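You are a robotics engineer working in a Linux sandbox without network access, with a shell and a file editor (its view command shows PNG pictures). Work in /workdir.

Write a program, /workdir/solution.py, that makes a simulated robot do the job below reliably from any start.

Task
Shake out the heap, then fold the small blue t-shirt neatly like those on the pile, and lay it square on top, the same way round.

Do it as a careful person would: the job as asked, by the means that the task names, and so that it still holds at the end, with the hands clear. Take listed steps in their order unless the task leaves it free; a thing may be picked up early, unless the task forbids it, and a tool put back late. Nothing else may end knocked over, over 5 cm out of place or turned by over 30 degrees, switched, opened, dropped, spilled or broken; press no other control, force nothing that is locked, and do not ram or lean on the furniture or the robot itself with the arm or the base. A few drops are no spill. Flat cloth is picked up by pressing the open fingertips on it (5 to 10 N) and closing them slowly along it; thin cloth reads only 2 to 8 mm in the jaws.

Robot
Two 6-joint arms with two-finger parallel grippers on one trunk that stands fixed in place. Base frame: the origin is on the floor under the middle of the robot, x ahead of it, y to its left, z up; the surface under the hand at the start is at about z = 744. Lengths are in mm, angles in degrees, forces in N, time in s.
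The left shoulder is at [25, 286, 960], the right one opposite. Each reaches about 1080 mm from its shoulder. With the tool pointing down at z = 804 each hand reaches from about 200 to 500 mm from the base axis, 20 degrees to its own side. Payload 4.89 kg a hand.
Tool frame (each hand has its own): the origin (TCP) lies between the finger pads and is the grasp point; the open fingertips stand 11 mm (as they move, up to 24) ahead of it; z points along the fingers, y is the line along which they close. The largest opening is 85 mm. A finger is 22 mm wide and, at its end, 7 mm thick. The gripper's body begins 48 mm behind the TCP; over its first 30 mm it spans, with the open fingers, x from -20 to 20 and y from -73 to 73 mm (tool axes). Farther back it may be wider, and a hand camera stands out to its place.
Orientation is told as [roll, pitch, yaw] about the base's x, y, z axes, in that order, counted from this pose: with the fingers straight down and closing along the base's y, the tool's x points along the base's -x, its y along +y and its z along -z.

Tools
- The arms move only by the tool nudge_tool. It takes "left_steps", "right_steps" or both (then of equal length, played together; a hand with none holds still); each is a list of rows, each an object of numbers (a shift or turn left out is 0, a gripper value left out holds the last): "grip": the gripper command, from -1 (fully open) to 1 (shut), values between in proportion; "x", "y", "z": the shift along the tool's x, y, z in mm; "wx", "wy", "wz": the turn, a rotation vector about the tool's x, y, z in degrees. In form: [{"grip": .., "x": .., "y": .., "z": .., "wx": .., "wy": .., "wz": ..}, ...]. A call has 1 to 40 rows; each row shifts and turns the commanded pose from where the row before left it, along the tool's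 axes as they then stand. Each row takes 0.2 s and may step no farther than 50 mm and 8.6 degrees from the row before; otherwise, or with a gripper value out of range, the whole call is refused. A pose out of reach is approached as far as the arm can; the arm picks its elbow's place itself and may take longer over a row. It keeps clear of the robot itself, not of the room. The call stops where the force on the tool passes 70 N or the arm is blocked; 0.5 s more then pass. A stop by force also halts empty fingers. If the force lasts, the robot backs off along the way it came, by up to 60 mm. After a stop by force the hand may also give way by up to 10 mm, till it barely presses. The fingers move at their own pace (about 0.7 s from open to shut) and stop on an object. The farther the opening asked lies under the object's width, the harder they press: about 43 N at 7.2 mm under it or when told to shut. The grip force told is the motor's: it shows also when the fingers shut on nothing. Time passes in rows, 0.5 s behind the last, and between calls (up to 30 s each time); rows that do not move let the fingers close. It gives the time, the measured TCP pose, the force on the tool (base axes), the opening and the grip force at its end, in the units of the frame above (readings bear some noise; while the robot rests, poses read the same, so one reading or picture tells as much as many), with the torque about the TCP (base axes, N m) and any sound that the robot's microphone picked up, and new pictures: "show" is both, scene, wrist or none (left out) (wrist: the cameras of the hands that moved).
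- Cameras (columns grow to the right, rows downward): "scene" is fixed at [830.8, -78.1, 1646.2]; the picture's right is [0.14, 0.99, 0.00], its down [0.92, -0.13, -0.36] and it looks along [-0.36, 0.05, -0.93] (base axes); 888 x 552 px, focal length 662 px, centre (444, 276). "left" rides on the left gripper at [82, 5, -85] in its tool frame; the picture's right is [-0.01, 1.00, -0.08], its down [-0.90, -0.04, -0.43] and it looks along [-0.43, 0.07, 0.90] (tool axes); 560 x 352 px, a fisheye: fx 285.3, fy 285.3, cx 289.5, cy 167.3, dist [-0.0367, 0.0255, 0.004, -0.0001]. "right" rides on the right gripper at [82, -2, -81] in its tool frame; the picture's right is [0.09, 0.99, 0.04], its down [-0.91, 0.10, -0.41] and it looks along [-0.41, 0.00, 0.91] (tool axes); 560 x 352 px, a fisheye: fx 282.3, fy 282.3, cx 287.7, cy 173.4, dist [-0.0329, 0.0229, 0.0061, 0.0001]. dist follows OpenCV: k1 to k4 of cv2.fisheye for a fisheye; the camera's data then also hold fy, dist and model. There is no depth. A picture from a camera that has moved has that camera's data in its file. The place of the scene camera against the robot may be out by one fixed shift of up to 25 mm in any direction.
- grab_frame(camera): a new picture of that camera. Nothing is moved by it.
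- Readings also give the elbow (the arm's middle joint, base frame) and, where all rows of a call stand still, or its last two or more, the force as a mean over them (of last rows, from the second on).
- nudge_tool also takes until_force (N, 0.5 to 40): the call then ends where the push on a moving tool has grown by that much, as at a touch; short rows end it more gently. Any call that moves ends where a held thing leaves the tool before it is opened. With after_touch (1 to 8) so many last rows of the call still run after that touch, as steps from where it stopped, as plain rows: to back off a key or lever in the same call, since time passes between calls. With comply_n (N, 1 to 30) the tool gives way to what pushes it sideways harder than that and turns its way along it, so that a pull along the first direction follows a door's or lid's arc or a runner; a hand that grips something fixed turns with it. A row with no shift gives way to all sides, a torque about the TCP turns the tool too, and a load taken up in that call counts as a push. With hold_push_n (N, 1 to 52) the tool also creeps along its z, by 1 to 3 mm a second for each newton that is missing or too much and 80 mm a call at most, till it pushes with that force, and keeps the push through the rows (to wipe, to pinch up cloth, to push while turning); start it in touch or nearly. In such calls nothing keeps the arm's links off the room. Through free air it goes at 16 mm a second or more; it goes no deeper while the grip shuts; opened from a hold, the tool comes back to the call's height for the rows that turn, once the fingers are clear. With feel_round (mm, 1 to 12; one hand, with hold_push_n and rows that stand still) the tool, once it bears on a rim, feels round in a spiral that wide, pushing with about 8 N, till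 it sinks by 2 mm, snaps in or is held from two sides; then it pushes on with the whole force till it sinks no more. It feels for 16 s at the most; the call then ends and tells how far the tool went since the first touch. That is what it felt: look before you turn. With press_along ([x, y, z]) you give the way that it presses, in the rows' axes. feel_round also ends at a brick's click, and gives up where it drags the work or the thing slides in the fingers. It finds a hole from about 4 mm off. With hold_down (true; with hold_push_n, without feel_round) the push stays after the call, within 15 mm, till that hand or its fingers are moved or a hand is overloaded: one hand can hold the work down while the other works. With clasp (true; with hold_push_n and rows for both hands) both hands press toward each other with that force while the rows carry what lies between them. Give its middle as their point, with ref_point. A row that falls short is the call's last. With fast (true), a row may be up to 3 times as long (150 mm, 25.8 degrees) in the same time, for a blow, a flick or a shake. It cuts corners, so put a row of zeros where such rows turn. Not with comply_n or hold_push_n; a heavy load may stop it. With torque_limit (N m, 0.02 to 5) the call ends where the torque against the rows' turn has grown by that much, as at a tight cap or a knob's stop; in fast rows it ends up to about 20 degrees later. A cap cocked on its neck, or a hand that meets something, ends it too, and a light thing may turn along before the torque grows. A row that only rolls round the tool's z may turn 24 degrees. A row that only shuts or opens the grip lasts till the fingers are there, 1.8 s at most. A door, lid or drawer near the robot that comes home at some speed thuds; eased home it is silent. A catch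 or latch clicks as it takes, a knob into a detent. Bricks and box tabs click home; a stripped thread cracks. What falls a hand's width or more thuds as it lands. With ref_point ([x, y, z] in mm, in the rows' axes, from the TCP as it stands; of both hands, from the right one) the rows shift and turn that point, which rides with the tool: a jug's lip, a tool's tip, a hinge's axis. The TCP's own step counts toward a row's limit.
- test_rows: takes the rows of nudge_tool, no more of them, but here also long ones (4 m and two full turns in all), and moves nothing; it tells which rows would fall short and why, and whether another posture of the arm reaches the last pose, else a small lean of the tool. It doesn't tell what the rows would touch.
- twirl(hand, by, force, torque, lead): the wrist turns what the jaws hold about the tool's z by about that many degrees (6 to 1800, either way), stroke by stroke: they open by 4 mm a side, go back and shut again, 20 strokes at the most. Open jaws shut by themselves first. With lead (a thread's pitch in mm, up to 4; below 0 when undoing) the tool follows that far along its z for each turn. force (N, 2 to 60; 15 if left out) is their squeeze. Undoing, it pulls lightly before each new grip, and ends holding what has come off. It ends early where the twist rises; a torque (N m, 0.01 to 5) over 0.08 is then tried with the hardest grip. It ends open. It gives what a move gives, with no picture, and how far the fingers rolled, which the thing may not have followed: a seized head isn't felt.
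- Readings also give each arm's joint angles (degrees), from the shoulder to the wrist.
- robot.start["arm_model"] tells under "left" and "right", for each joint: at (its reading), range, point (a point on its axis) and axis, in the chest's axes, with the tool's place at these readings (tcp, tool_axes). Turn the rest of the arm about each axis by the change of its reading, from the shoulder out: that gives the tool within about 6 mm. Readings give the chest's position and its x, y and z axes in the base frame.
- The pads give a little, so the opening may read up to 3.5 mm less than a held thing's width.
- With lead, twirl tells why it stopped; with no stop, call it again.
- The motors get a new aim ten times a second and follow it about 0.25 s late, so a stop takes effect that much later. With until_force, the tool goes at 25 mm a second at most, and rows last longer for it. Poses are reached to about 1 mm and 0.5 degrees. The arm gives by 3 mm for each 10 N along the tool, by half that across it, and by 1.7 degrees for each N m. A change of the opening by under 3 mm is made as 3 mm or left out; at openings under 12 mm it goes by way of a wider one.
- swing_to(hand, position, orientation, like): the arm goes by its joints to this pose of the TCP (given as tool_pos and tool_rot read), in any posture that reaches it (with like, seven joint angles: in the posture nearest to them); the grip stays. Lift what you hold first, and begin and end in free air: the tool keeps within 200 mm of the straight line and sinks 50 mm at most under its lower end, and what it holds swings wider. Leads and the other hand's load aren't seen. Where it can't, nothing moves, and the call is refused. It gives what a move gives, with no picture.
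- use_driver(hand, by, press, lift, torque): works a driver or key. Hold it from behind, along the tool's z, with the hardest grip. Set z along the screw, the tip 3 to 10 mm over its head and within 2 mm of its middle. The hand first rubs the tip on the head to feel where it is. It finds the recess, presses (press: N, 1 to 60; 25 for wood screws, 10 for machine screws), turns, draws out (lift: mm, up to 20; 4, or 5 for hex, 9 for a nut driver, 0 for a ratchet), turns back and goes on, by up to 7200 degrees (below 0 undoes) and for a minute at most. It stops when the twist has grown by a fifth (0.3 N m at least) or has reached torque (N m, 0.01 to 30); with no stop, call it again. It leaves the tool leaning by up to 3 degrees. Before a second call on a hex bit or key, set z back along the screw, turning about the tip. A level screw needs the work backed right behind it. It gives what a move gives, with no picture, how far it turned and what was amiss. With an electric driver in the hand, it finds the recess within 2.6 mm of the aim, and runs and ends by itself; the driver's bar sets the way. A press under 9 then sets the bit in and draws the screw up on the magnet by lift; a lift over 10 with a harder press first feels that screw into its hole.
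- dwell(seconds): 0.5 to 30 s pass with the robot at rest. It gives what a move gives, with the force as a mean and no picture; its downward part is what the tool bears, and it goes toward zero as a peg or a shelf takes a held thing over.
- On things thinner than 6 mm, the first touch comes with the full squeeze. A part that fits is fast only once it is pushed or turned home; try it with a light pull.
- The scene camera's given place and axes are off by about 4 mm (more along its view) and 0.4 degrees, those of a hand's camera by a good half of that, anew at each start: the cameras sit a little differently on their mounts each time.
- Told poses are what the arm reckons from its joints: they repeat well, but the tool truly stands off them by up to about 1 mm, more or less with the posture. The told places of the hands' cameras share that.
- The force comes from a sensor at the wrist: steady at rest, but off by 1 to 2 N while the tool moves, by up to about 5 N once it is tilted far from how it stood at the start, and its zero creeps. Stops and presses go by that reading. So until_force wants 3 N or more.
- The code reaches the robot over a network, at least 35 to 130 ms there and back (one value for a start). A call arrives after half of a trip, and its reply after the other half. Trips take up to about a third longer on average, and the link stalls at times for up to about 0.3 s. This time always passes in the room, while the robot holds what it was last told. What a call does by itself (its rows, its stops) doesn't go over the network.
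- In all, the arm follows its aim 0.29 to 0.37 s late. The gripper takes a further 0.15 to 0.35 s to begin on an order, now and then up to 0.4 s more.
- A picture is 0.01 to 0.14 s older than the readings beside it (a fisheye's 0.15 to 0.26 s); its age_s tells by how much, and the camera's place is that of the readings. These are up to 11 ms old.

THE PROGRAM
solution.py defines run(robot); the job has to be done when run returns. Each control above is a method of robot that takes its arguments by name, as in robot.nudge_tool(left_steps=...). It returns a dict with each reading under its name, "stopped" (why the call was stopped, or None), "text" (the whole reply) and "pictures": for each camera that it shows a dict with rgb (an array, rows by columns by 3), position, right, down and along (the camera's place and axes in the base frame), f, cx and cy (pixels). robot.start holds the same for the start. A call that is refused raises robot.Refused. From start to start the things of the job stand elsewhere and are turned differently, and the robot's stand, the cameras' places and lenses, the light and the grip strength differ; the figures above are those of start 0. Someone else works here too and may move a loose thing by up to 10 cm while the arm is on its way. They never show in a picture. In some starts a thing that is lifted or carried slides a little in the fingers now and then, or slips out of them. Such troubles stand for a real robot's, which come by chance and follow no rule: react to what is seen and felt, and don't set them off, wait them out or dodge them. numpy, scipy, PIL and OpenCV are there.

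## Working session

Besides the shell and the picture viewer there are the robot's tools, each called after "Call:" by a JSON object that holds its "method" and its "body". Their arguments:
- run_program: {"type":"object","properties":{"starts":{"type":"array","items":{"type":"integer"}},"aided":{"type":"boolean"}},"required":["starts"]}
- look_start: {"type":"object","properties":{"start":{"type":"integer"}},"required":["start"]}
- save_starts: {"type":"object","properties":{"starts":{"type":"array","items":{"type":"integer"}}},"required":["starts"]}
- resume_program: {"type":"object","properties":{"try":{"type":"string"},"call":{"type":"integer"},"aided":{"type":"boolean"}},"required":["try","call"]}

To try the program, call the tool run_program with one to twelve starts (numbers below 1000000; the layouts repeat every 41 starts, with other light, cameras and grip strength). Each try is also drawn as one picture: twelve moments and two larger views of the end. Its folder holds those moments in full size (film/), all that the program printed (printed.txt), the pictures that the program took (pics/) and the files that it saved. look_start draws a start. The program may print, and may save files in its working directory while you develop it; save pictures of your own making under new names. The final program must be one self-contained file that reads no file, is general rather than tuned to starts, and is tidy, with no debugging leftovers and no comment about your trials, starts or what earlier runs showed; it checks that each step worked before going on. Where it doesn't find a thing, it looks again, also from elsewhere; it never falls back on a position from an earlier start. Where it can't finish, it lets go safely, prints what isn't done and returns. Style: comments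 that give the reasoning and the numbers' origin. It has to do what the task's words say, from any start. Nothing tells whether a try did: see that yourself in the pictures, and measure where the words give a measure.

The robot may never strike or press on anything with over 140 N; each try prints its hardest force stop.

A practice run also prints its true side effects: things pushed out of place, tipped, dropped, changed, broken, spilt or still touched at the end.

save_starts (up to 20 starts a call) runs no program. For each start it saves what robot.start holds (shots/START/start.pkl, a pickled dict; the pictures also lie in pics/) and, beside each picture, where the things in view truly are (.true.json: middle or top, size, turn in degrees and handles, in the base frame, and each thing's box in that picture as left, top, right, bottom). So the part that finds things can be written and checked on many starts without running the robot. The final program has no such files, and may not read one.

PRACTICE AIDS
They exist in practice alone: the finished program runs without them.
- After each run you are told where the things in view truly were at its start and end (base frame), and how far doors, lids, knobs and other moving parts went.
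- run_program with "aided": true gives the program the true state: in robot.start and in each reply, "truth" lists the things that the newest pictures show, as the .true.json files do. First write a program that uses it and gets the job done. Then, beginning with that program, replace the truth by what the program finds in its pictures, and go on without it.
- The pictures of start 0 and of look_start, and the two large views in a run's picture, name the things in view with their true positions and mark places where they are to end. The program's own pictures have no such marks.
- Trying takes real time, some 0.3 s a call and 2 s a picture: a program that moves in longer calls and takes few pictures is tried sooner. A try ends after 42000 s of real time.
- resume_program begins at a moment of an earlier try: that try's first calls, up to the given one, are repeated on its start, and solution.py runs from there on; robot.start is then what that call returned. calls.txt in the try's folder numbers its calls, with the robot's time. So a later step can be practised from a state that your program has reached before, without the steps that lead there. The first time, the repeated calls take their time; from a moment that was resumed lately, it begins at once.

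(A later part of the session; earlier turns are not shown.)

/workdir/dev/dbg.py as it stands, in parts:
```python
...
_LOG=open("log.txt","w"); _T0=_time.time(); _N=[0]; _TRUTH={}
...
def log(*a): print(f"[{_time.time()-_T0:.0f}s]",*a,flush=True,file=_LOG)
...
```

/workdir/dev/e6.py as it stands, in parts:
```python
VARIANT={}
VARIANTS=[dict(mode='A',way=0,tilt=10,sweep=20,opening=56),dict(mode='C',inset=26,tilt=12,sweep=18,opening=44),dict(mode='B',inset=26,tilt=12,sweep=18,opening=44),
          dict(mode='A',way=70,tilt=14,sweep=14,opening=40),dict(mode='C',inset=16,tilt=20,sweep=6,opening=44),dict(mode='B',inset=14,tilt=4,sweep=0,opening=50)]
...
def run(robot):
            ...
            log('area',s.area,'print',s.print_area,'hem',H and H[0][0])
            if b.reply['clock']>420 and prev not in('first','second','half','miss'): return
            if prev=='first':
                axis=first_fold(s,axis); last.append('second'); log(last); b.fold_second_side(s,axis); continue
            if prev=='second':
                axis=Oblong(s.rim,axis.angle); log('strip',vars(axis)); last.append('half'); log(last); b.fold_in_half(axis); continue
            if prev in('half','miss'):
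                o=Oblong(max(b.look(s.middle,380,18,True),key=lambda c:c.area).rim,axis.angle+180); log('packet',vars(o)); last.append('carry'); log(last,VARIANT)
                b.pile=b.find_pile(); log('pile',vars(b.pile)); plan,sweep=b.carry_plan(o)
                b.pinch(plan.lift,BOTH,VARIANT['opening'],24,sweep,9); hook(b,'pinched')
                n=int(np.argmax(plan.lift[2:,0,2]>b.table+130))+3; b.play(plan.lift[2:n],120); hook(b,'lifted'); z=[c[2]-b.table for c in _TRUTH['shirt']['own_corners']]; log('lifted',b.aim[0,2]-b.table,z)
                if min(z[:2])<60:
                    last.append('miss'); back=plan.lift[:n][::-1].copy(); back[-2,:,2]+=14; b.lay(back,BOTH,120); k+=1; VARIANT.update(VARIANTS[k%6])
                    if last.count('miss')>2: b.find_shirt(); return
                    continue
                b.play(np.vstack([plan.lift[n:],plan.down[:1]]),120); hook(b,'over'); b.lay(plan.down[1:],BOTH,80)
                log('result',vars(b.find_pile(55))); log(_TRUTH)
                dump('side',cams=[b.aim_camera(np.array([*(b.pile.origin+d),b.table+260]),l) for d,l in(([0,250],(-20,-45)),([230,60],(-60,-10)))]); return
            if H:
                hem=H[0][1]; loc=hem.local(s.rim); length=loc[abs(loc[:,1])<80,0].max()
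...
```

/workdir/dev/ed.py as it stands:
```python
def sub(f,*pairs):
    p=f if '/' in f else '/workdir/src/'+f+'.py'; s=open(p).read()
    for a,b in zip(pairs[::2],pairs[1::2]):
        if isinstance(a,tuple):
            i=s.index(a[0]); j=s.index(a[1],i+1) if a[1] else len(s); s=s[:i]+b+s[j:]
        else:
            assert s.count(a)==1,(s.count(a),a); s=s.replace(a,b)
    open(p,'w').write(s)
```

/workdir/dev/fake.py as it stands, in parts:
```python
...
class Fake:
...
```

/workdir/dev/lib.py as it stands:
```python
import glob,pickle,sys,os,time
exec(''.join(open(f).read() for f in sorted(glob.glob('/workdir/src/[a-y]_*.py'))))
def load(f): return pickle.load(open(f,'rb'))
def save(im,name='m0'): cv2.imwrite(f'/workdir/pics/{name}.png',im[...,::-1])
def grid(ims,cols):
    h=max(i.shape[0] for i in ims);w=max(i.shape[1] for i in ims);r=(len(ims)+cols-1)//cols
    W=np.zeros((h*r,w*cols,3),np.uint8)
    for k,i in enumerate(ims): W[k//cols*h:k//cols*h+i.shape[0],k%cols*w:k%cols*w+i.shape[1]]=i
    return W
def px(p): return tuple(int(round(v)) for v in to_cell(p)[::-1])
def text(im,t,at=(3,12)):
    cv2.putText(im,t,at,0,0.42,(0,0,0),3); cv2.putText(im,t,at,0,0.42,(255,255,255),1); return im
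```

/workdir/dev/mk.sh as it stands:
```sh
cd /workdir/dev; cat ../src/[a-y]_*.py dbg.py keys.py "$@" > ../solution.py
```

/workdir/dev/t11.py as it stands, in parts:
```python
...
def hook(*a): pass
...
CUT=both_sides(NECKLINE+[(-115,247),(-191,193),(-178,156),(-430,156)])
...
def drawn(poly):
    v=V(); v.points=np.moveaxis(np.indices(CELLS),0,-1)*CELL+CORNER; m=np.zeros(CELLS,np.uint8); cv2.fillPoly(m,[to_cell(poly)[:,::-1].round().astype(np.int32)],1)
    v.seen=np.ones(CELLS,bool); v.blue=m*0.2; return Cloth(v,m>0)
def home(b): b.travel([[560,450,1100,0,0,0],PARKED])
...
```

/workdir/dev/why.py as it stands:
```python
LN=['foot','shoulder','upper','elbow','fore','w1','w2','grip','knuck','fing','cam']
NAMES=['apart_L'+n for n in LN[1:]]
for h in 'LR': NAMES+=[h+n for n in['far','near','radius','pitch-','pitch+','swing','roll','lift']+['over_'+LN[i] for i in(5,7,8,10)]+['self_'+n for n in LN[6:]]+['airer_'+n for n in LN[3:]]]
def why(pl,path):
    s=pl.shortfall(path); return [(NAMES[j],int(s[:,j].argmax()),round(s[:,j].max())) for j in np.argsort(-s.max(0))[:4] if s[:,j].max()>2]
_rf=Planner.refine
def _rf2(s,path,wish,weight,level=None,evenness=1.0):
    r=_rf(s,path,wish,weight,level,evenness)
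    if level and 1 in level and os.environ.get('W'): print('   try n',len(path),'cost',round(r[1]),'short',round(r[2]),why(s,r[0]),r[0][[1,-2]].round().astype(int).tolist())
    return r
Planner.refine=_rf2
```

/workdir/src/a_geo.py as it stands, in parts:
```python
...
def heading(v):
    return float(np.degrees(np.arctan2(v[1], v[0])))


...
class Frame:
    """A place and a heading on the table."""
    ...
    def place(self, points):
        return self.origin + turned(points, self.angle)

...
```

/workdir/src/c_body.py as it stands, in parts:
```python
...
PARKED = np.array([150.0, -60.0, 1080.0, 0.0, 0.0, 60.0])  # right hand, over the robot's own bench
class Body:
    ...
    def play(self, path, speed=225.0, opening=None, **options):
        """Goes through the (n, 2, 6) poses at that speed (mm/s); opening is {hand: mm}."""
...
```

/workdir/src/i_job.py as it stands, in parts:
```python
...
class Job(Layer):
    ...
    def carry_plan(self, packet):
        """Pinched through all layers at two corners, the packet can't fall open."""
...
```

```bash
cd /workdir/dev; export OMP_NUM_THREADS=1; python3 - <<'E'
from ed import sub
sub('./e6.py',"plan,sweep=b.carry_plan(o)\n","""plan=None
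                for _ in range(4):
                    try: plan,sweep=b.carry_plan(o); break
                    except Trouble: k+=1; VARIANT.update(VARIANTS[k%6]); log('OTHER VARIANT',VARIANT)
                if not plan: return
""",
"n=int(np.argmax(plan.lift[2:,0,2]>b.table+130))+3; b.play(plan.lift[2:n],120); hook(b,'lifted'); z=[c[2]-b.table for c in _TRUTH['shirt']['own_corners']]; log('lifted',b.aim[0,2]-b.table,z)",
"n=int(np.argmax(plan.lift[2:,0,2]>b.table+85))+3; b.play(plan.lift[2:n],120); hook(b,'lifted'); z=[round(c[2]-b.table) for c in _TRUTH['shirt']['own_corners']]; log('lifted',b.aim[0,2]-b.table,z)",
"if min(z[:2])<60:","if (min if VARIANT['mode']=='A' else max)(z[:2])<50:")
E
cat > t14.py <<'E'
"""Runs the state machine on drawn shirts."""
import sys; A=sys.argv[1:]; sys.argv=sys.argv[:1]; exec(open('t11.py').read())
k=int(A[0]); l=L[k]
def prep(b):
    b.planner.table=l['table']; b.play([[[560,450,1100,0,0,0],PARKED]]); b.planner.airer=Frame(l['bars'][0,0,:2],heading(l['bars'][1,1]-l['bars'][0,1])); b.pile=Frame(l['c'],l['az']); b.pile.length=215; b.pile.width=176; b.find_pile=lambda *a:b.pile
    def gen():
        yield drawn(np.array([[650,100],[750,100],[750,250],[650,250]]))
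        yield drawn(np.array([[490,320],[430,500],[480,770],[560,500]]))
        P=np.array(CUT)+[430,0]; Q=P.copy(); Q[:,0]=np.minimum(Q[:,0],320)
        yield drawn(Frame(b.held.mean(0)+300*b.trail,heading(-b.trail)).place(Q))
        yield drawn(Frame(b.held.mean(0)-12*b.trail,heading(b.trail)).place(Q))
        s=drawn(Frame(b.held.mean(0)-12*b.trail,heading(b.trail)).place(P)); s.print_area=4000; yield s
        f=F[0]; P=np.array(CUT)+[228,0]; P[:,1]=np.maximum(P[:,1],-89); yield drawn(f.place(P))
        yield drawn(f.place([[228,90],[-202,90],[-202,-90],[228,-90]]))
        s=drawn(f.place([[15,90],[-202,90],[-202,-90],[15,-90]])); b.look=lambda *a:[s]
        while 1: yield s
    g=gen(); b.find_shirt=lambda:(home(b),next(g))[1]
F=[]; _f=Job.fold_first_side; Job.fold_first_side=lambda *a:(F.append(_f(*a)),F[0])[1]
Job.prepare=prep; _TRUTH['shirt']={'own_corners':[[0,0,l['table']+int(A[1])]]*4,'lies_open':0,'neck':0,'top_z':0}
run(fake.Fake(k,lambda *a:[])); _LOG.flush(); print(''.join(l[:170].rstrip()+'\n' for l in open('log.txt') if not any(w in l for w in('clk','plan','truth','dump'))))
E
sh mk.sh e6.py; python3 t14.py 0 100 | tail -22; python3 t14.py 1 0 | tail -5
```

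```text
[4s] ['draw', 'ends', 'swap', 'hem'] 320.1203324055022 False
[5s] CHOSEN 73 [[420, 176, 0, 0, 10], [704, 227, 12, 1, 10]] [[755, 500, -30, 5, -100], [705, 220, 1, -3, -100]] turn -110
[5s] area 141820.0 print 4000 hem 0.5524981912468518
[5s] flat 428.9929518058044 (np.float64(1.2270522591204032), array([428.6,   0.2]), np.float64(-0.25748863036201897))
[5s] ['draw', 'ends', 'swap', 'hem', 'first']
[6s] CHOSEN 55 [[717, 285, 3, -1, -10], [340, 351, -5, 1, 170]] [[736, 224, -10, -26, -30], [404, 416, -5, 0, 150]] turn -20
[7s] area 107620.0 print 0.0 hem []
[7s] first fold: edge -88.50889957310149 0.9853888326158836 bend 11.581505885783542 collar (np.float64(1.1488382836980031), array([229. ,  85.7])) hem width 246.629124857
[7s] ['draw', 'ends', 'swap', 'hem', 'first', 'second']
[9s] area 78532.0 print 0.0 hem []
[9s] strip {'origin': array([523., 264.]), 'angle': np.float64(-210.14285913009388), 'length': np.float64(430.9995075838278), 'width': np.float64(180.0957770944733), 'tap
[9s] ['draw', 'ends', 'swap', 'hem', 'first', 'second', 'half']
[12s] area 39920.0 print 0.0 hem []
[12s] packet {'origin': array([615., 211.]), 'angle': np.float64(-30.331200142886406), 'length': np.float64(219.14433070876058), 'width': np.float64(180.0971920014822), '
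[12s] ['draw', 'ends', 'swap', 'hem', 'first', 'second', 'half', 'carry'] {'mode': 'A', 'way': 0, 'tilt': 10, 'sweep': 20, 'opening': 56, 'side': 1, 'over': 0}
[12s] pile {'origin': array([420., -51.]), 'angle': -49.22328850083877, 'length': 215, 'width': 176}
[12s] OTHER VARIANT {'mode': 'C', 'way': 0, 'tilt': 12, 'sweep': 18, 'opening': 44, 'side': 1, 'over': 0, 'inset': 26}
[13s] CHOSEN 82 [[641, 122, -1, 13, 150], [507, 200, 17, 5, -30]] [[416, -144, 5, -7, 123], [314, -27, 24, 19, -51]] turn -19
[13s] lifted 115.0485960007411 [100, 100, 100, 100]
[13s] result {'origin': array([420., -51.]), 'angle': -49.22328850083877, 'length': 215, 'width': 176}
[13s] {'shirt': {'own_corners': [[0, 0, np.float64(844.3000731081065)], [0, 0, np.float64(844.3000731081065)], [0, 0, np.float64(844.3000731081065)], [0, 0, np.float64(84

[14s] ['draw', 'ends', 'swap', 'hem', 'first', 'second', 'half', 'carry', 'miss', 'carry', 'miss', 'carry'] {'mode': 'A', 'inset': 26, 'tilt': 14, 'sweep': 14, 'opening':
[14s] pile {'origin': array([374.,   0.]), 'angle': 12.960021516532573, 'length': 215, 'width': 176}
[15s] CHOSEN 146 [[729, 277, -11, -9, -50], [658, 156, 41, 7, 170]] [[424, 83, -2, -14, -7], [456, -53, 7, 8, 196]] turn 43
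[15s] lifted 126.57216535438022 [0, 0, 0, 0]
```

Call:
{"method": "run_program", "body": {"starts": [0,1,2,3,4,5,6,7,8,9,10,11], "aided": true}}

```text
start 0: the program ran to its end; ended at 330 s after 191 calls; force stops 0; side effects: none; picture: runs/008_start0/film.png
truly, at the start (base frame, mm): small blue t-shirt middle [744.0, 37.0, 779.0], its own corners (two of the hem, then the upper outer ends) [[754.0, 80.0, 746.0], [770.0, 29.0, 746.0], [745.0, -79.0, 745.0], [689.0, 81.0, 745.0]], the middle of its top edge [741.0, 7.0, 801.0], 18% lying open; guest towel middle [453.0, -498.0, 963.0], its own corners [[451.0, -349.0, 856.0], [432.0, -636.0, 860.0], [454.0, -634.0, 861.0], [472.0, -357.0, 866.0]], 7% lying open; folded small t-shirt middle [420.0, -51.0, 774.0]; folded small t-shirt middle [412.0, -49.0, 754.0]
truly, at the end (base frame, mm): small blue t-shirt middle [441.0, -14.0, 785.0], its own corners (two of the hem, then the upper outer ends) [[581.0, 24.0, 746.0], [389.0, -130.0, 799.0], [459.0, -32.0, 790.0], [501.0, 7.0, 765.0]], the middle of its top edge [480.0, -120.0, 787.0], 33% lying open; folded small t-shirt middle [419.0, -52.0, 774.0]; folded small t-shirt middle [411.0, -50.0, 754.0]; wash cloth middle [638.0, -411.0, 775.0], its own corners [[642.0, -313.0, 712.0], [613.0, -501.0, 718.0], [651.0, -501.0, 722.0], [651.0, -313.0, 728.0]], 12% lying open

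start 1: the program ran to its end; ended at 439 s after 260 calls; force stops 0; side effects: none; picture: runs/008_start1/film.png
truly, at the start (base frame, mm): small blue t-shirt middle [713.0, 82.0, 774.0], its own corners (two of the hem, then the upper outer ends) [[785.0, 93.0, 746.0], [751.0, 104.0, 746.0], [665.0, 23.0, 745.0], [791.0, 13.0, 745.0]], the middle of its top edge [709.0, 59.0, 746.0], 22% lying open; guest towel middle [483.0, -454.0, 963.0], its own corners [[472.0, -306.0, 855.0], [471.0, -594.0, 860.0], [492.0, -591.0, 861.0], [493.0, -312.0, 866.0]], 7% lying open; folded small t-shirt middle [374.0, 0.0, 774.0]; folded small t-shirt middle [369.0, -6.0, 754.0]
truly, at the end (base frame, mm): small blue t-shirt middle [480.0, 636.0, 762.0], its own corners (two of the hem, then the upper outer ends) [[502.0, 601.0, 746.0], [400.0, 564.0, 746.0], [502.0, 470.0, 749.0], [446.0, 589.0, 754.0]], the middle of its top edge [511.0, 568.0, 747.0], 29% lying open; folded small t-shirt middle [374.0, 0.0, 774.0]; folded small t-shirt middle [369.0, -6.0, 754.0]

start 2: the program ran to its end; ended at 383 s after 211 calls; force stops 0; side effects: none; picture: runs/008_start2/film.png
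truly, at the start (base frame, mm): small blue t-shirt middle [730.0, -73.0, 761.0], its own corners (two of the hem, then the upper outer ends) [[680.0, -75.0, 734.0], [729.0, -109.0, 734.0], [774.0, -151.0, 750.0], [740.0, 19.0, 734.0]], the middle of its top edge [811.0, -161.0, 742.0], 22% lying open; guest towel middle [438.0, -517.0, 952.0], its own corners [[441.0, -369.0, 844.0], [413.0, -655.0, 849.0], [435.0, -654.0, 849.0], [462.0, -377.0, 855.0]], 7% lying open; wash cloth middle [626.0, -436.0, 764.0], its own corners [[633.0, -339.0, 700.0], [598.0, -526.0, 706.0], [636.0, -527.0, 711.0], [642.0, -339.0, 717.0]], 12% lying open; hand towel middle [692.0, -587.0, 932.0], its own corners [[705.0, -447.0, 804.0], [670.0, -724.0, 810.0], [681.0, -718.0, 810.0], [711.0, -452.0, 815.0]], 6% lying open; folded small t-shirt middle [414.0, -56.0, 763.0]; folded small t-shirt middle [407.0, -61.0, 743.0]
truly, at the end (base frame, mm): small blue t-shirt middle [417.0, -20.0, 787.0], its own corners (two of the hem, then the upper outer ends) [[500.0, -13.0, 793.0], [503.0, -43.0, 788.0], [461.0, -12.0, 787.0], [432.0, -90.0, 786.0]], the middle of its top edge [519.0, -50.0, 782.0], 22% lying open; folded small t-shirt middle [412.0, -64.0, 764.0]; folded small t-shirt middle [407.0, -62.0, 742.0]; wash cloth middle [626.0, -436.0, 764.0], its own corners [[633.0, -339.0, 700.0], [598.0, -526.0, 706.0], [636.0, -527.0, 711.0], [642.0, -339.0, 717.0]], 12% lying open

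start 3: the program ran to its end; ended at 452 s after 270 calls; force stops 0; side effects: none; picture: runs/008_start3/film.png
truly, at the start (base frame, mm): small blue t-shirt middle [768.0, 41.0, 777.0], its own corners (two of the hem, then the upper outer ends) [[847.0, 43.0, 747.0], [775.0, 37.0, 747.0], [722.0, 141.0, 747.0], [820.0, -37.0, 747.0]], the middle of its top edge [685.0, 67.0, 750.0], 20% lying open; guest towel middle [502.0, -482.0, 965.0], its own corners [[494.0, -334.0, 857.0], [487.0, -621.0, 861.0], [509.0, -619.0, 862.0], [516.0, -340.0, 867.0]], 7% lying open; hand towel middle [760.0, -533.0, 944.0], its own corners [[763.0, -393.0, 817.0], [748.0, -671.0, 822.0], [759.0, -665.0, 823.0], [770.0, -397.0, 828.0]], 6% lying open; wash cloth middle [684.0, -388.0, 777.0], its own corners [[684.0, -290.0, 713.0], [662.0, -479.0, 719.0], [700.0, -478.0, 723.0], [693.0, -290.0, 729.0]], 12% lying open; folded small t-shirt middle [381.0, -41.0, 775.0]; folded small t-shirt middle [375.0, -47.0, 755.0]
truly, at the end (base frame, mm): small blue t-shirt middle [578.0, 156.0, 762.0], its own corners (two of the hem, then the upper outer ends) [[672.0, 130.0, 753.0], [656.0, 130.0, 759.0], [571.0, 95.0, 755.0], [589.0, 90.0, 765.0]], the middle of its top edge [665.0, 104.0, 755.0], 23% lying open; folded small t-shirt middle [381.0, -41.0, 775.0]; folded small t-shirt middle [375.0, -47.0, 755.0]
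truly, parts that move: brown gift box right inner wall turns from 90 (shut) to 0 (open) degrees: 0 at the start, 0 to 0 on the way, 0 at the end

start 4: the program ran to its end; ended at 378 s after 210 calls; force stops 0; side effects: none; picture: runs/008_start4/film.png
truly, at the start (base frame, mm): small blue t-shirt middle [739.0, 133.0, 775.0], its own corners (two of the hem, then the upper outer ends) [[661.0, 127.0, 745.0], [732.0, 138.0, 745.0], [791.0, 37.0, 744.0], [683.0, 209.0, 744.0]], the middle of its top edge [824.0, 113.0, 748.0], 21% lying open; guest towel middle [501.0, -424.0, 962.0], its own corners [[484.0, -277.0, 854.0], [495.0, -564.0, 859.0], [516.0, -560.0, 860.0], [506.0, -282.0, 865.0]], 7% lying open; hand towel middle [762.0, -459.0, 942.0], its own corners [[756.0, -319.0, 815.0], [758.0, -598.0, 820.0], [768.0, -591.0, 821.0], [763.0, -323.0, 826.0]], 6% lying open; wash cloth middle [676.0, -319.0, 774.0], its own corners [[671.0, -222.0, 711.0], [661.0, -411.0, 717.0], [699.0, -408.0, 721.0], [679.0, -220.0, 727.0]], 12% lying open; face flannel middle [846.0, -543.0, 1236.0], its own corners [[840.0, -418.0, 1168.0], [833.0, -665.0, 1171.0], [861.0, -662.0, 1175.0], [851.0, -418.0, 1177.0]], 11% lying open; folded small t-shirt middle [432.0, 24.0, 773.0]
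truly, at the end (base frame, mm): small blue t-shirt middle [414.0, 38.0, 787.0], its own corners (two of the hem, then the upper outer ends) [[429.0, 180.0, 745.0], [516.0, 64.0, 795.0], [451.0, 15.0, 797.0], [418.0, 135.0, 779.0]], the middle of its top edge [514.0, 68.0, 796.0], 30% lying open; folded small t-shirt middle [434.0, 20.0, 772.0]; folded small t-shirt middle [432.0, 14.0, 753.0]; wash cloth middle [676.0, -319.0, 774.0], its own corners [[671.0, -222.0, 711.0], [661.0, -411.0, 717.0], [699.0, -408.0, 721.0], [679.0, -220.0, 727.0]], 12% lying open

start 5: the program ran to its end; ended at 530 s after 274 calls; force stops 0; side effects: none; picture: runs/008_start5/film.png
truly, at the start (base frame, mm): small blue t-shirt middle [782.0, 85.0, 775.0], its own corners (two of the hem, then the upper outer ends) [[734.0, 104.0, 747.0], [738.0, 80.0, 751.0], [831.0, 8.0, 745.0], [694.0, 74.0, 745.0]], the middle of its top edge [813.0, 87.0, 746.0], 18% lying open; folded small t-shirt middle [445.0, -3.0, 774.0]; folded small t-shirt middle [440.0, -9.0, 754.0]; guest towel middle [575.0, -459.0, 963.0], its own corners [[550.0, -313.0, 856.0], [577.0, -599.0, 860.0], [598.0, -594.0, 861.0], [572.0, -317.0, 866.0]], 7% lying open
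truly, at the end (base frame, mm): small blue t-shirt middle [436.0, 23.0, 800.0], its own corners (two of the hem, then the upper outer ends) [[541.0, 52.0, 813.0], [535.0, 8.0, 808.0], [457.0, 13.0, 796.0], [451.0, -32.0, 798.0]], the middle of its top edge [537.0, 17.0, 816.0], 22% lying open; folded small t-shirt middle [444.0, -13.0, 777.0]; folded small t-shirt middle [439.0, -10.0, 754.0]; wash cloth middle [744.0, -344.0, 775.0], its own corners [[733.0, -247.0, 712.0], [734.0, -437.0, 718.0], [771.0, -432.0, 722.0], [742.0, -246.0, 728.0]], 12% lying open

start 6: the program ran to its end; ended at 308 s after 165 calls; force stops 0; side effects: none; picture: runs/008_start6/film.png
truly, at the start (base frame, mm): small blue t-shirt middle [748.0, 152.0, 771.0], its own corners (two of the hem, then the upper outer ends) [[670.0, 142.0, 741.0], [741.0, 155.0, 741.0], [804.0, 57.0, 741.0], [688.0, 225.0, 741.0]], the middle of its top edge [833.0, 135.0, 745.0], 21% lying open; guest towel middle [533.0, -415.0, 959.0], its own corners [[510.0, -268.0, 851.0], [532.0, -555.0, 856.0], [553.0, -550.0, 856.0], [531.0, -273.0, 861.0]], 7% lying open; folded small t-shirt middle [410.0, 43.0, 770.0]; folded small t-shirt middle [409.0, 34.0, 749.0]
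truly, at the end (base frame, mm): small blue t-shirt middle [550.0, 411.0, 743.0], its own corners (two of the hem, then the upper outer ends) [[788.0, 527.0, 747.0], [737.0, 229.0, 756.0], [411.0, 202.0, 741.0], [454.0, 618.0, 755.0]], the middle of its top edge [356.0, 447.0, 743.0], 92% lying open; folded small t-shirt middle [410.0, 43.0, 770.0]; folded small t-shirt middle [409.0, 34.0, 749.0]

start 7: the program ran to its end; ended at 417 s after 239 calls; force stops 1, the hardest at 100 N; side effects: none; picture: runs/008_start7/film.png
truly, at the start (base frame, mm): small blue t-shirt middle [796.0, 142.0, 774.0], its own corners (two of the hem, then the upper outer ends) [[873.0, 156.0, 744.0], [803.0, 139.0, 744.0], [735.0, 234.0, 744.0], [859.0, 73.0, 744.0]], the middle of its top edge [710.0, 155.0, 748.0], 20% lying open; guest towel middle [614.0, -416.0, 962.0], its own corners [[584.0, -271.0, 854.0], [621.0, -556.0, 859.0], [642.0, -550.0, 859.0], [605.0, -274.0, 864.0]], 7% lying open; folded small t-shirt middle [453.0, 37.0, 773.0]; folded small t-shirt middle [446.0, 32.0, 753.0]
truly, at the end (base frame, mm): small blue t-shirt middle [456.0, 55.0, 791.0], its own corners (two of the hem, then the upper outer ends) [[557.0, 177.0, 749.0], [539.0, 16.0, 791.0], [495.0, 27.0, 788.0], [485.0, -12.0, 795.0]], the middle of its top edge [534.0, 41.0, 819.0], 28% lying open; folded small t-shirt middle [453.0, 32.0, 772.0]; folded small t-shirt middle [446.0, 30.0, 752.0]; wash cloth middle [779.0, -295.0, 774.0], its own corners [[764.0, -198.0, 710.0], [772.0, -388.0, 716.0], [809.0, -381.0, 720.0], [772.0, -196.0, 727.0]], 12% lying open

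start 8: the program ran to its end; ended at 427 s after 244 calls; force stops 0; side effects: none; picture: runs/008_start8/film.png
truly, at the start (base frame, mm): small blue t-shirt middle [735.0, 168.0, 773.0], its own corners (two of the hem, then the upper outer ends) [[801.0, 134.0, 739.0], [786.0, 169.0, 739.0], [735.0, 258.0, 739.0], [813.0, 170.0, 739.0]], the middle of its top edge [685.0, 208.0, 764.0], 17% lying open; guest towel middle [547.0, -389.0, 957.0], its own corners [[522.0, -242.0, 849.0], [549.0, -529.0, 853.0], [570.0, -523.0, 854.0], [543.0, -246.0, 859.0]], 7% lying open; folded small t-shirt middle [417.0, 64.0, 767.0]; folded small t-shirt middle [411.0, 59.0, 747.0]
truly, at the end (base frame, mm): small blue t-shirt middle [583.0, 397.0, 749.0], its own corners (two of the hem, then the upper outer ends) [[588.0, 292.0, 773.0], [706.0, 200.0, 750.0], [412.0, 275.0, 746.0], [642.0, 611.0, 754.0]], the middle of its top edge [465.0, 517.0, 739.0], 60% lying open; folded small t-shirt middle [417.0, 64.0, 767.0]

start 9: the program ran to its end; ended at 305 s after 166 calls; force stops 0; side effects: none; picture: runs/008_start9/film.png
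truly, at the start (base frame, mm): small blue t-shirt middle [780.0, 129.0, 780.0], its own corners (two of the hem, then the upper outer ends) [[773.0, 86.0, 747.0], [753.0, 135.0, 747.0], [769.0, 245.0, 746.0], [838.0, 90.0, 746.0]], the middle of its top edge [780.0, 159.0, 802.0], 19% lying open; guest towel middle [535.0, -402.0, 964.0], its own corners [[521.0, -255.0, 857.0], [527.0, -542.0, 861.0], [548.0, -538.0, 862.0], [542.0, -260.0, 867.0]], 7% lying open; folded small t-shirt middle [488.0, 42.0, 775.0]; folded small t-shirt middle [480.0, 39.0, 755.0]
truly, at the end (base frame, mm): small blue t-shirt middle [557.0, 418.0, 752.0], its own corners (two of the hem, then the upper outer ends) [[792.0, 549.0, 751.0], [752.0, 261.0, 762.0], [445.0, 273.0, 746.0], [491.0, 636.0, 747.0]], the middle of its top edge [362.0, 429.0, 749.0], 90% lying open

start 10: the program ran to its end; ended at 372 s after 223 calls; force stops 0; side effects: none; picture: runs/008_start10/film.png
truly, at the start (base frame, mm): small blue t-shirt middle [757.0, 111.0, 777.0], its own corners (two of the hem, then the upper outer ends) [[764.0, 155.0, 744.0], [784.0, 105.0, 744.0], [769.0, -4.0, 743.0], [699.0, 150.0, 743.0]], the middle of its top edge [757.0, 81.0, 799.0], 18% lying open; folded small t-shirt middle [538.0, -1.0, 772.0]; folded small t-shirt middle [530.0, 1.0, 752.0]; guest towel middle [517.0, -448.0, 961.0], its own corners [[501.0, -300.0, 854.0], [509.0, -588.0, 858.0], [530.0, -584.0, 859.0], [523.0, -305.0, 864.0]], 7% lying open
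truly, at the end (base frame, mm): small blue t-shirt middle [547.0, 18.0, 799.0], its own corners (two of the hem, then the upper outer ends) [[633.0, -48.0, 812.0], [556.0, -74.0, 791.0], [572.0, -8.0, 801.0], [511.0, -23.0, 799.0]], the middle of its top edge [608.0, -73.0, 807.0], 24% lying open; folded small t-shirt middle [529.0, -6.0, 776.0]; folded small t-shirt middle [529.0, 0.0, 752.0]; wash cloth middle [693.0, -344.0, 773.0], its own corners [[688.0, -247.0, 710.0], [676.0, -437.0, 716.0], [714.0, -434.0, 720.0], [697.0, -246.0, 726.0]], 12% lying open

start 11: the program ran to its end; ended at 320 s after 165 calls; force stops 0; side effects: none; picture: runs/008_start11/film.png
truly, at the start (base frame, mm): small blue t-shirt middle [756.0, 8.0, 775.0], its own corners (two of the hem, then the upper outer ends) [[664.0, 63.0, 748.0], [803.0, -45.0, 747.0], [859.0, -98.0, 756.0], [745.0, 117.0, 747.0]], the middle of its top edge [856.0, -33.0, 748.0], 23% lying open; guest towel middle [458.0, -475.0, 965.0], its own corners [[452.0, -326.0, 857.0], [441.0, -614.0, 862.0], [462.0, -611.0, 863.0], [473.0, -333.0, 868.0]], 7% lying open; hand towel middle [715.0, -529.0, 945.0], its own corners [[720.0, -389.0, 817.0], [701.0, -667.0, 823.0], [711.0, -661.0, 823.0], [726.0, -394.0, 828.0]], 6% lying open; wash cloth middle [640.0, -383.0, 777.0], its own corners [[642.0, -285.0, 714.0], [618.0, -474.0, 719.0], [656.0, -473.0, 724.0], [651.0, -285.0, 730.0]], 12% lying open
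truly, at the end (base frame, mm): small blue t-shirt middle [547.0, 406.0, 750.0], its own corners (two of the hem, then the upper outer ends) [[783.0, 557.0, 753.0], [763.0, 240.0, 759.0], [423.0, 173.0, 756.0], [474.0, 608.0, 747.0]], the middle of its top edge [349.0, 416.0, 750.0], 96% lying open; folded small t-shirt middle [386.0, -32.0, 776.0]; folded small t-shirt middle [381.0, -37.0, 756.0]
```

```bash
cd /workdir/dev; export OMP_NUM_THREADS=1; python3 stages.py m0 12 3 008_start{0..11}; for k in {0..11}; do echo "== $k $(grep -oE "\['draw.*\]" ../runs/008_start$k/log.txt | tail -1 | tr -d "',")"; grep -E "TROUBLE|NOT IN|strip|packet|result|lifted [0-9]|first fold" ../runs/008_start$k/log.txt | sed -E "s/np.float64//g; s/([0-9]\.[0-9])[0-9]+/\1/g; s/array//g; s/[()']//g; s/Traceback.*//" | cut -c1-150; done
```

```text
== 0 [draw ends apex hem first second half carry]
[1577s] first fold: edge -83.1 0.1 bend 5.2 collar 1.0, [236.5,  80.1] hem width 233.1
[1708s] strip {origin: [518.1, 279.6], angle: -210.4, length: 438.5, width: 169.1, taper: -0.6, bulge: 2.7}
[2036s] packet {origin: [622.2, 211.1], angle: -28.9, length: 213.8, width: 177.6, taper: 18.6, bulge: 3.7}
[2174s] lifted 113.8 [18, 118, 51, 106]
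[2349s] result {origin: [439.1, -26.4], angle: -59.1, length: 230.6, width: 221.8, taper: -15.9, bulge: 15.3}
== 1 [draw ends swap hem first second half carry miss carry miss carry trouble draw]
[1458s] first fold: edge -84.5 -0.2 bend 5.4 collar 1.8, [232. ,  74.2] hem width 239.4
[1647s] strip {origin: [524.5, 297.3], angle: -210.9, length: 446.6, width: 166.9, taper: -3.0, bulge: 1.9}
[1957s] packet {origin: [636.7, 221.1], angle: -22.7, length: 224.5, width: 173.1, taper: 5.2, bulge: 1.9}
[2104s] lifted 111.5 [8, 16, 7, 99]
[2179s] packet {origin: [628.2, 221.8], angle: -26.9, length: 234.1, width: 159.0, taper: -16.0, bulge: 4.1}
[2310s] lifted 110.0 [8, 17, 10, 91]
[2386s] packet {origin: [609. , 200.5], angle: -28.0, length: 245.4, width: 149.2, taper: -42.1, bulge: 11.6}
[2463s] TROUBLE the cloth is not in the jaws 
== 2 [draw ends apex apex hem first second half carry]
[1945s] first fold: edge -87.5 -0.0 bend 5.7 collar 1.0, [232.8,  79.9] hem width 243.2
[2192s] strip {origin: [526.1, 258.5], angle: -211.0, length: 445.3, width: 165.5, taper: -6.3, bulge: 2.2}
[2527s] packet {origin: [634.2, 187.7], angle: -26.1, length: 218.8, width: 166.8, taper: 5.4, bulge: 4.8}
[2668s] lifted 110.0 [33, 60, 34, 117]
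[2825s] result {origin: [417.4, -42.3], angle: -13.5, length: 224.2, width: 190.3, taper: 7.0, bulge: 3.6}
== 3 [draw ends swap hem trouble hem first second half carry miss carry miss carry]
[1391s] TROUBLE a hand fell short of its aim 
[1908s] first fold: edge -80.8 -0.9 bend 5.7 collar 1.4, [234.1,  73.3] hem width 239.8
[2077s] strip {origin: [519. , 253.1], angle: -211.5, length: 446.7, width: 170.1, taper: -9.4, bulge: 3.0}
[2385s] packet {origin: [618.1, 183.7], angle: -30.3, length: 205.2, width: 181.4, taper: 5.9, bulge: 3.2}
[2536s] lifted 119.6 [65, 18, 9, 73]
[2642s] packet {origin: [627.4, 188.5], angle: -36.2, length: 207.7, width: 189.1, taper: 6.9, bulge: 4.1}
[2745s] lifted 124.5 [12, 14, 47, 85]
[2800s] packet {origin: [613. , 184.1], angle: -34.3, length: 212.5, width: 181.5, taper: 9.3, bulge: 4.5}
[2958s] lifted 110.0 [8, 14, 49, 83]
== 4 [draw ends apex swap hem first second half carry]
[1919s] first fold: edge -82.1 -0.5 bend 7.9 collar 1.3, [231.1,  81.6] hem width 253.0
[2100s] strip {origin: [545.5, 332.8], angle: -211.9, length: 448.6, width: 172.2, taper: -0.9, bulge: 2.8}
[2373s] packet {origin: [652.7, 267.4], angle: -30.3, length: 206.2, width: 165.6, taper: -13.8, bulge: 6.4}
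[2493s] lifted 112.8 [28, 57, 57, 108]
[2739s] result {origin: [414.8,  34.7], angle: 38.6, length: 218.5, width: 206.7, taper: 46.6, bulge: 9.3}
== 5 [draw draw ends hem trouble draw ends apex swap hem first second half carry]
[1214s] TROUBLE the cloth is not in the jaws 
[2931s] first fold: edge -88.9 -0.0 bend 5.4 collar 1.5, [236.5,  77.5] hem width 247.6
[3039s] strip {origin: [526.7, 319. ], angle: -206.2, length: 443.1, width: 166.7, taper: -13.7, bulge: 4.0}
[3246s] packet {origin: [633.6, 266.7], angle: -24.1, length: 207.7, width: 168.2, taper: -15.7, bulge: 5.3}
[3379s] lifted 110.0 [25, 73, 61, 106]
[3523s] result {origin: [440.3,   8.1], angle: -3.2, length: 217.2, width: 188.5, taper: 0.6, bulge: 4.2}
== 6 [draw ends apex hem hem trouble hem trouble hem trouble hem trouble hem trouble hem trouble hem trouble hem trouble hem]
[1750s] TROUBLE the shirt is out of the two hands reach 
[1766s] TROUBLE the shirt is out of the two hands reach 
[1782s] TROUBLE the shirt is out of the two hands reach 
[1796s] TROUBLE the shirt is out of the two hands reach 
[1811s] TROUBLE the shirt is out of the two hands reach 
[1826s] TROUBLE the shirt is out of the two hands reach 
[1841s] TROUBLE the shirt is out of the two hands reach 
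[1857s] TROUBLE the shirt is out of the two hands reach 
[1873s] TROUBLE the shirt is out of the two hands reach 
== 7 [draw ends swap hem trouble hem swap hem first second half carry]
[964s] TROUBLE stopped in row 13 right hand: the force on the tool passed its limit at 100 N the readings are from after the stop hand on the other ar
[2024s] first fold: edge -86.6 0.6 bend 5.8 collar 1.3, [234.4,  79.3] hem width 242.3
[2151s] strip {origin: [530.5, 355.5], angle: -205.8, length: 444.7, width: 169.5, taper: 0.7, bulge: 1.6}
[2362s] packet {origin: [641.1, 310.1], angle: -27.2, length: 199.0, width: 164.5, taper: -11.4, bulge: 5.1}
[2511s] lifted 107.2 [33, 64, 56, 103]
[2767s] result {origin: [457.8,  56.2], angle: 3.5, length: 230.1, width: 205.3, taper: 69.9, bulge: 14.1}
== 8 [draw ends hem first second half carry miss carry trouble draw ends apex]
[1169s] first fold: edge -90.1 -0.1 bend 6.8 collar 0.9, [234.1,  79. ] hem width 246.2
[1360s] strip {origin: [531.2, 379.9], angle: -206.4, length: 448.3, width: 174.1, taper: -8.6, bulge: 3.0}
[1591s] packet {origin: [654.2, 313.9], angle: -23.1, length: 232.1, width: 176.8, taper: -11.9, bulge: 2.2}
[1722s] lifted 110.0 [17, 13, 24, 100]
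[1818s] packet {origin: [633.8, 287.5], angle: -23.4, length: 242.9, width: 158.5, taper: -44.9, bulge: 12.2}
[1897s] TROUBLE the cloth is not in the jaws 
== 9 [draw ends swap hem hem trouble hem trouble hem trouble hem trouble hem trouble hem trouble hem trouble hem trouble hem]
[1344s] TROUBLE the shirt is out of the two hands reach 
[1358s] TROUBLE the shirt is out of the two hands reach 
[1375s] TROUBLE the shirt is out of the two hands reach 
[1392s] TROUBLE the shirt is out of the two hands reach 
[1408s] TROUBLE the shirt is out of the two hands reach 
[1425s] TROUBLE the shirt is out of the two hands reach 
[1441s] TROUBLE the shirt is out of the two hands reach 
[1458s] TROUBLE the shirt is out of the two hands reach 
[1474s] TROUBLE the shirt is out of the two hands reach 
== 10 [draw ends apex hem first second half carry miss carry]
[1468s] first fold: edge -80.0 -0.2 bend 14.7 collar 0.9, [233.7,  83.1] hem width 248.9
[1621s] strip {origin: [524.3, 340. ], angle: -191.4, length: 442.7, width: 177.6, taper: -3.2, bulge: 4.4}
[1942s] packet {origin: [643.5, 314. ], angle: -10.0, length: 212.7, width: 182.4, taper: 11.5, bulge: 4.8}
[2087s] lifted 121.2 [20, 13, 7, 85]
[2180s] packet {origin: [632.6, 303.3], angle: -13.0, length: 224.4, width: 175.1, taper: 4.0, bulge: 5.2}
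[2421s] lifted 110.0 [31, 93, 37, 100]
[2673s] result {origin: [540.1,   5. ], angle: -60.3, length: 232.1, width: 179.0, taper: -2.4, bulge: 1.3}
== 11 [draw ends swap hem hem trouble hem trouble hem trouble hem trouble hem trouble hem trouble hem trouble hem trouble hem]
[1298s] TROUBLE the shirt is out of the two hands reach 
[1312s] TROUBLE the shirt is out of the two hands reach 
[1327s] TROUBLE the shirt is out of the two hands reach 
[1342s] TROUBLE the shirt is out of the two hands reach 
[1358s] TROUBLE the shirt is out of the two hands reach 
[1374s] TROUBLE the shirt is out of the two hands reach 
[1390s] TROUBLE the shirt is out of the two hands reach 
[1408s] TROUBLE the shirt is out of the two hands reach 
[1424s] TROUBLE the shirt is out of the two hands reach 
```

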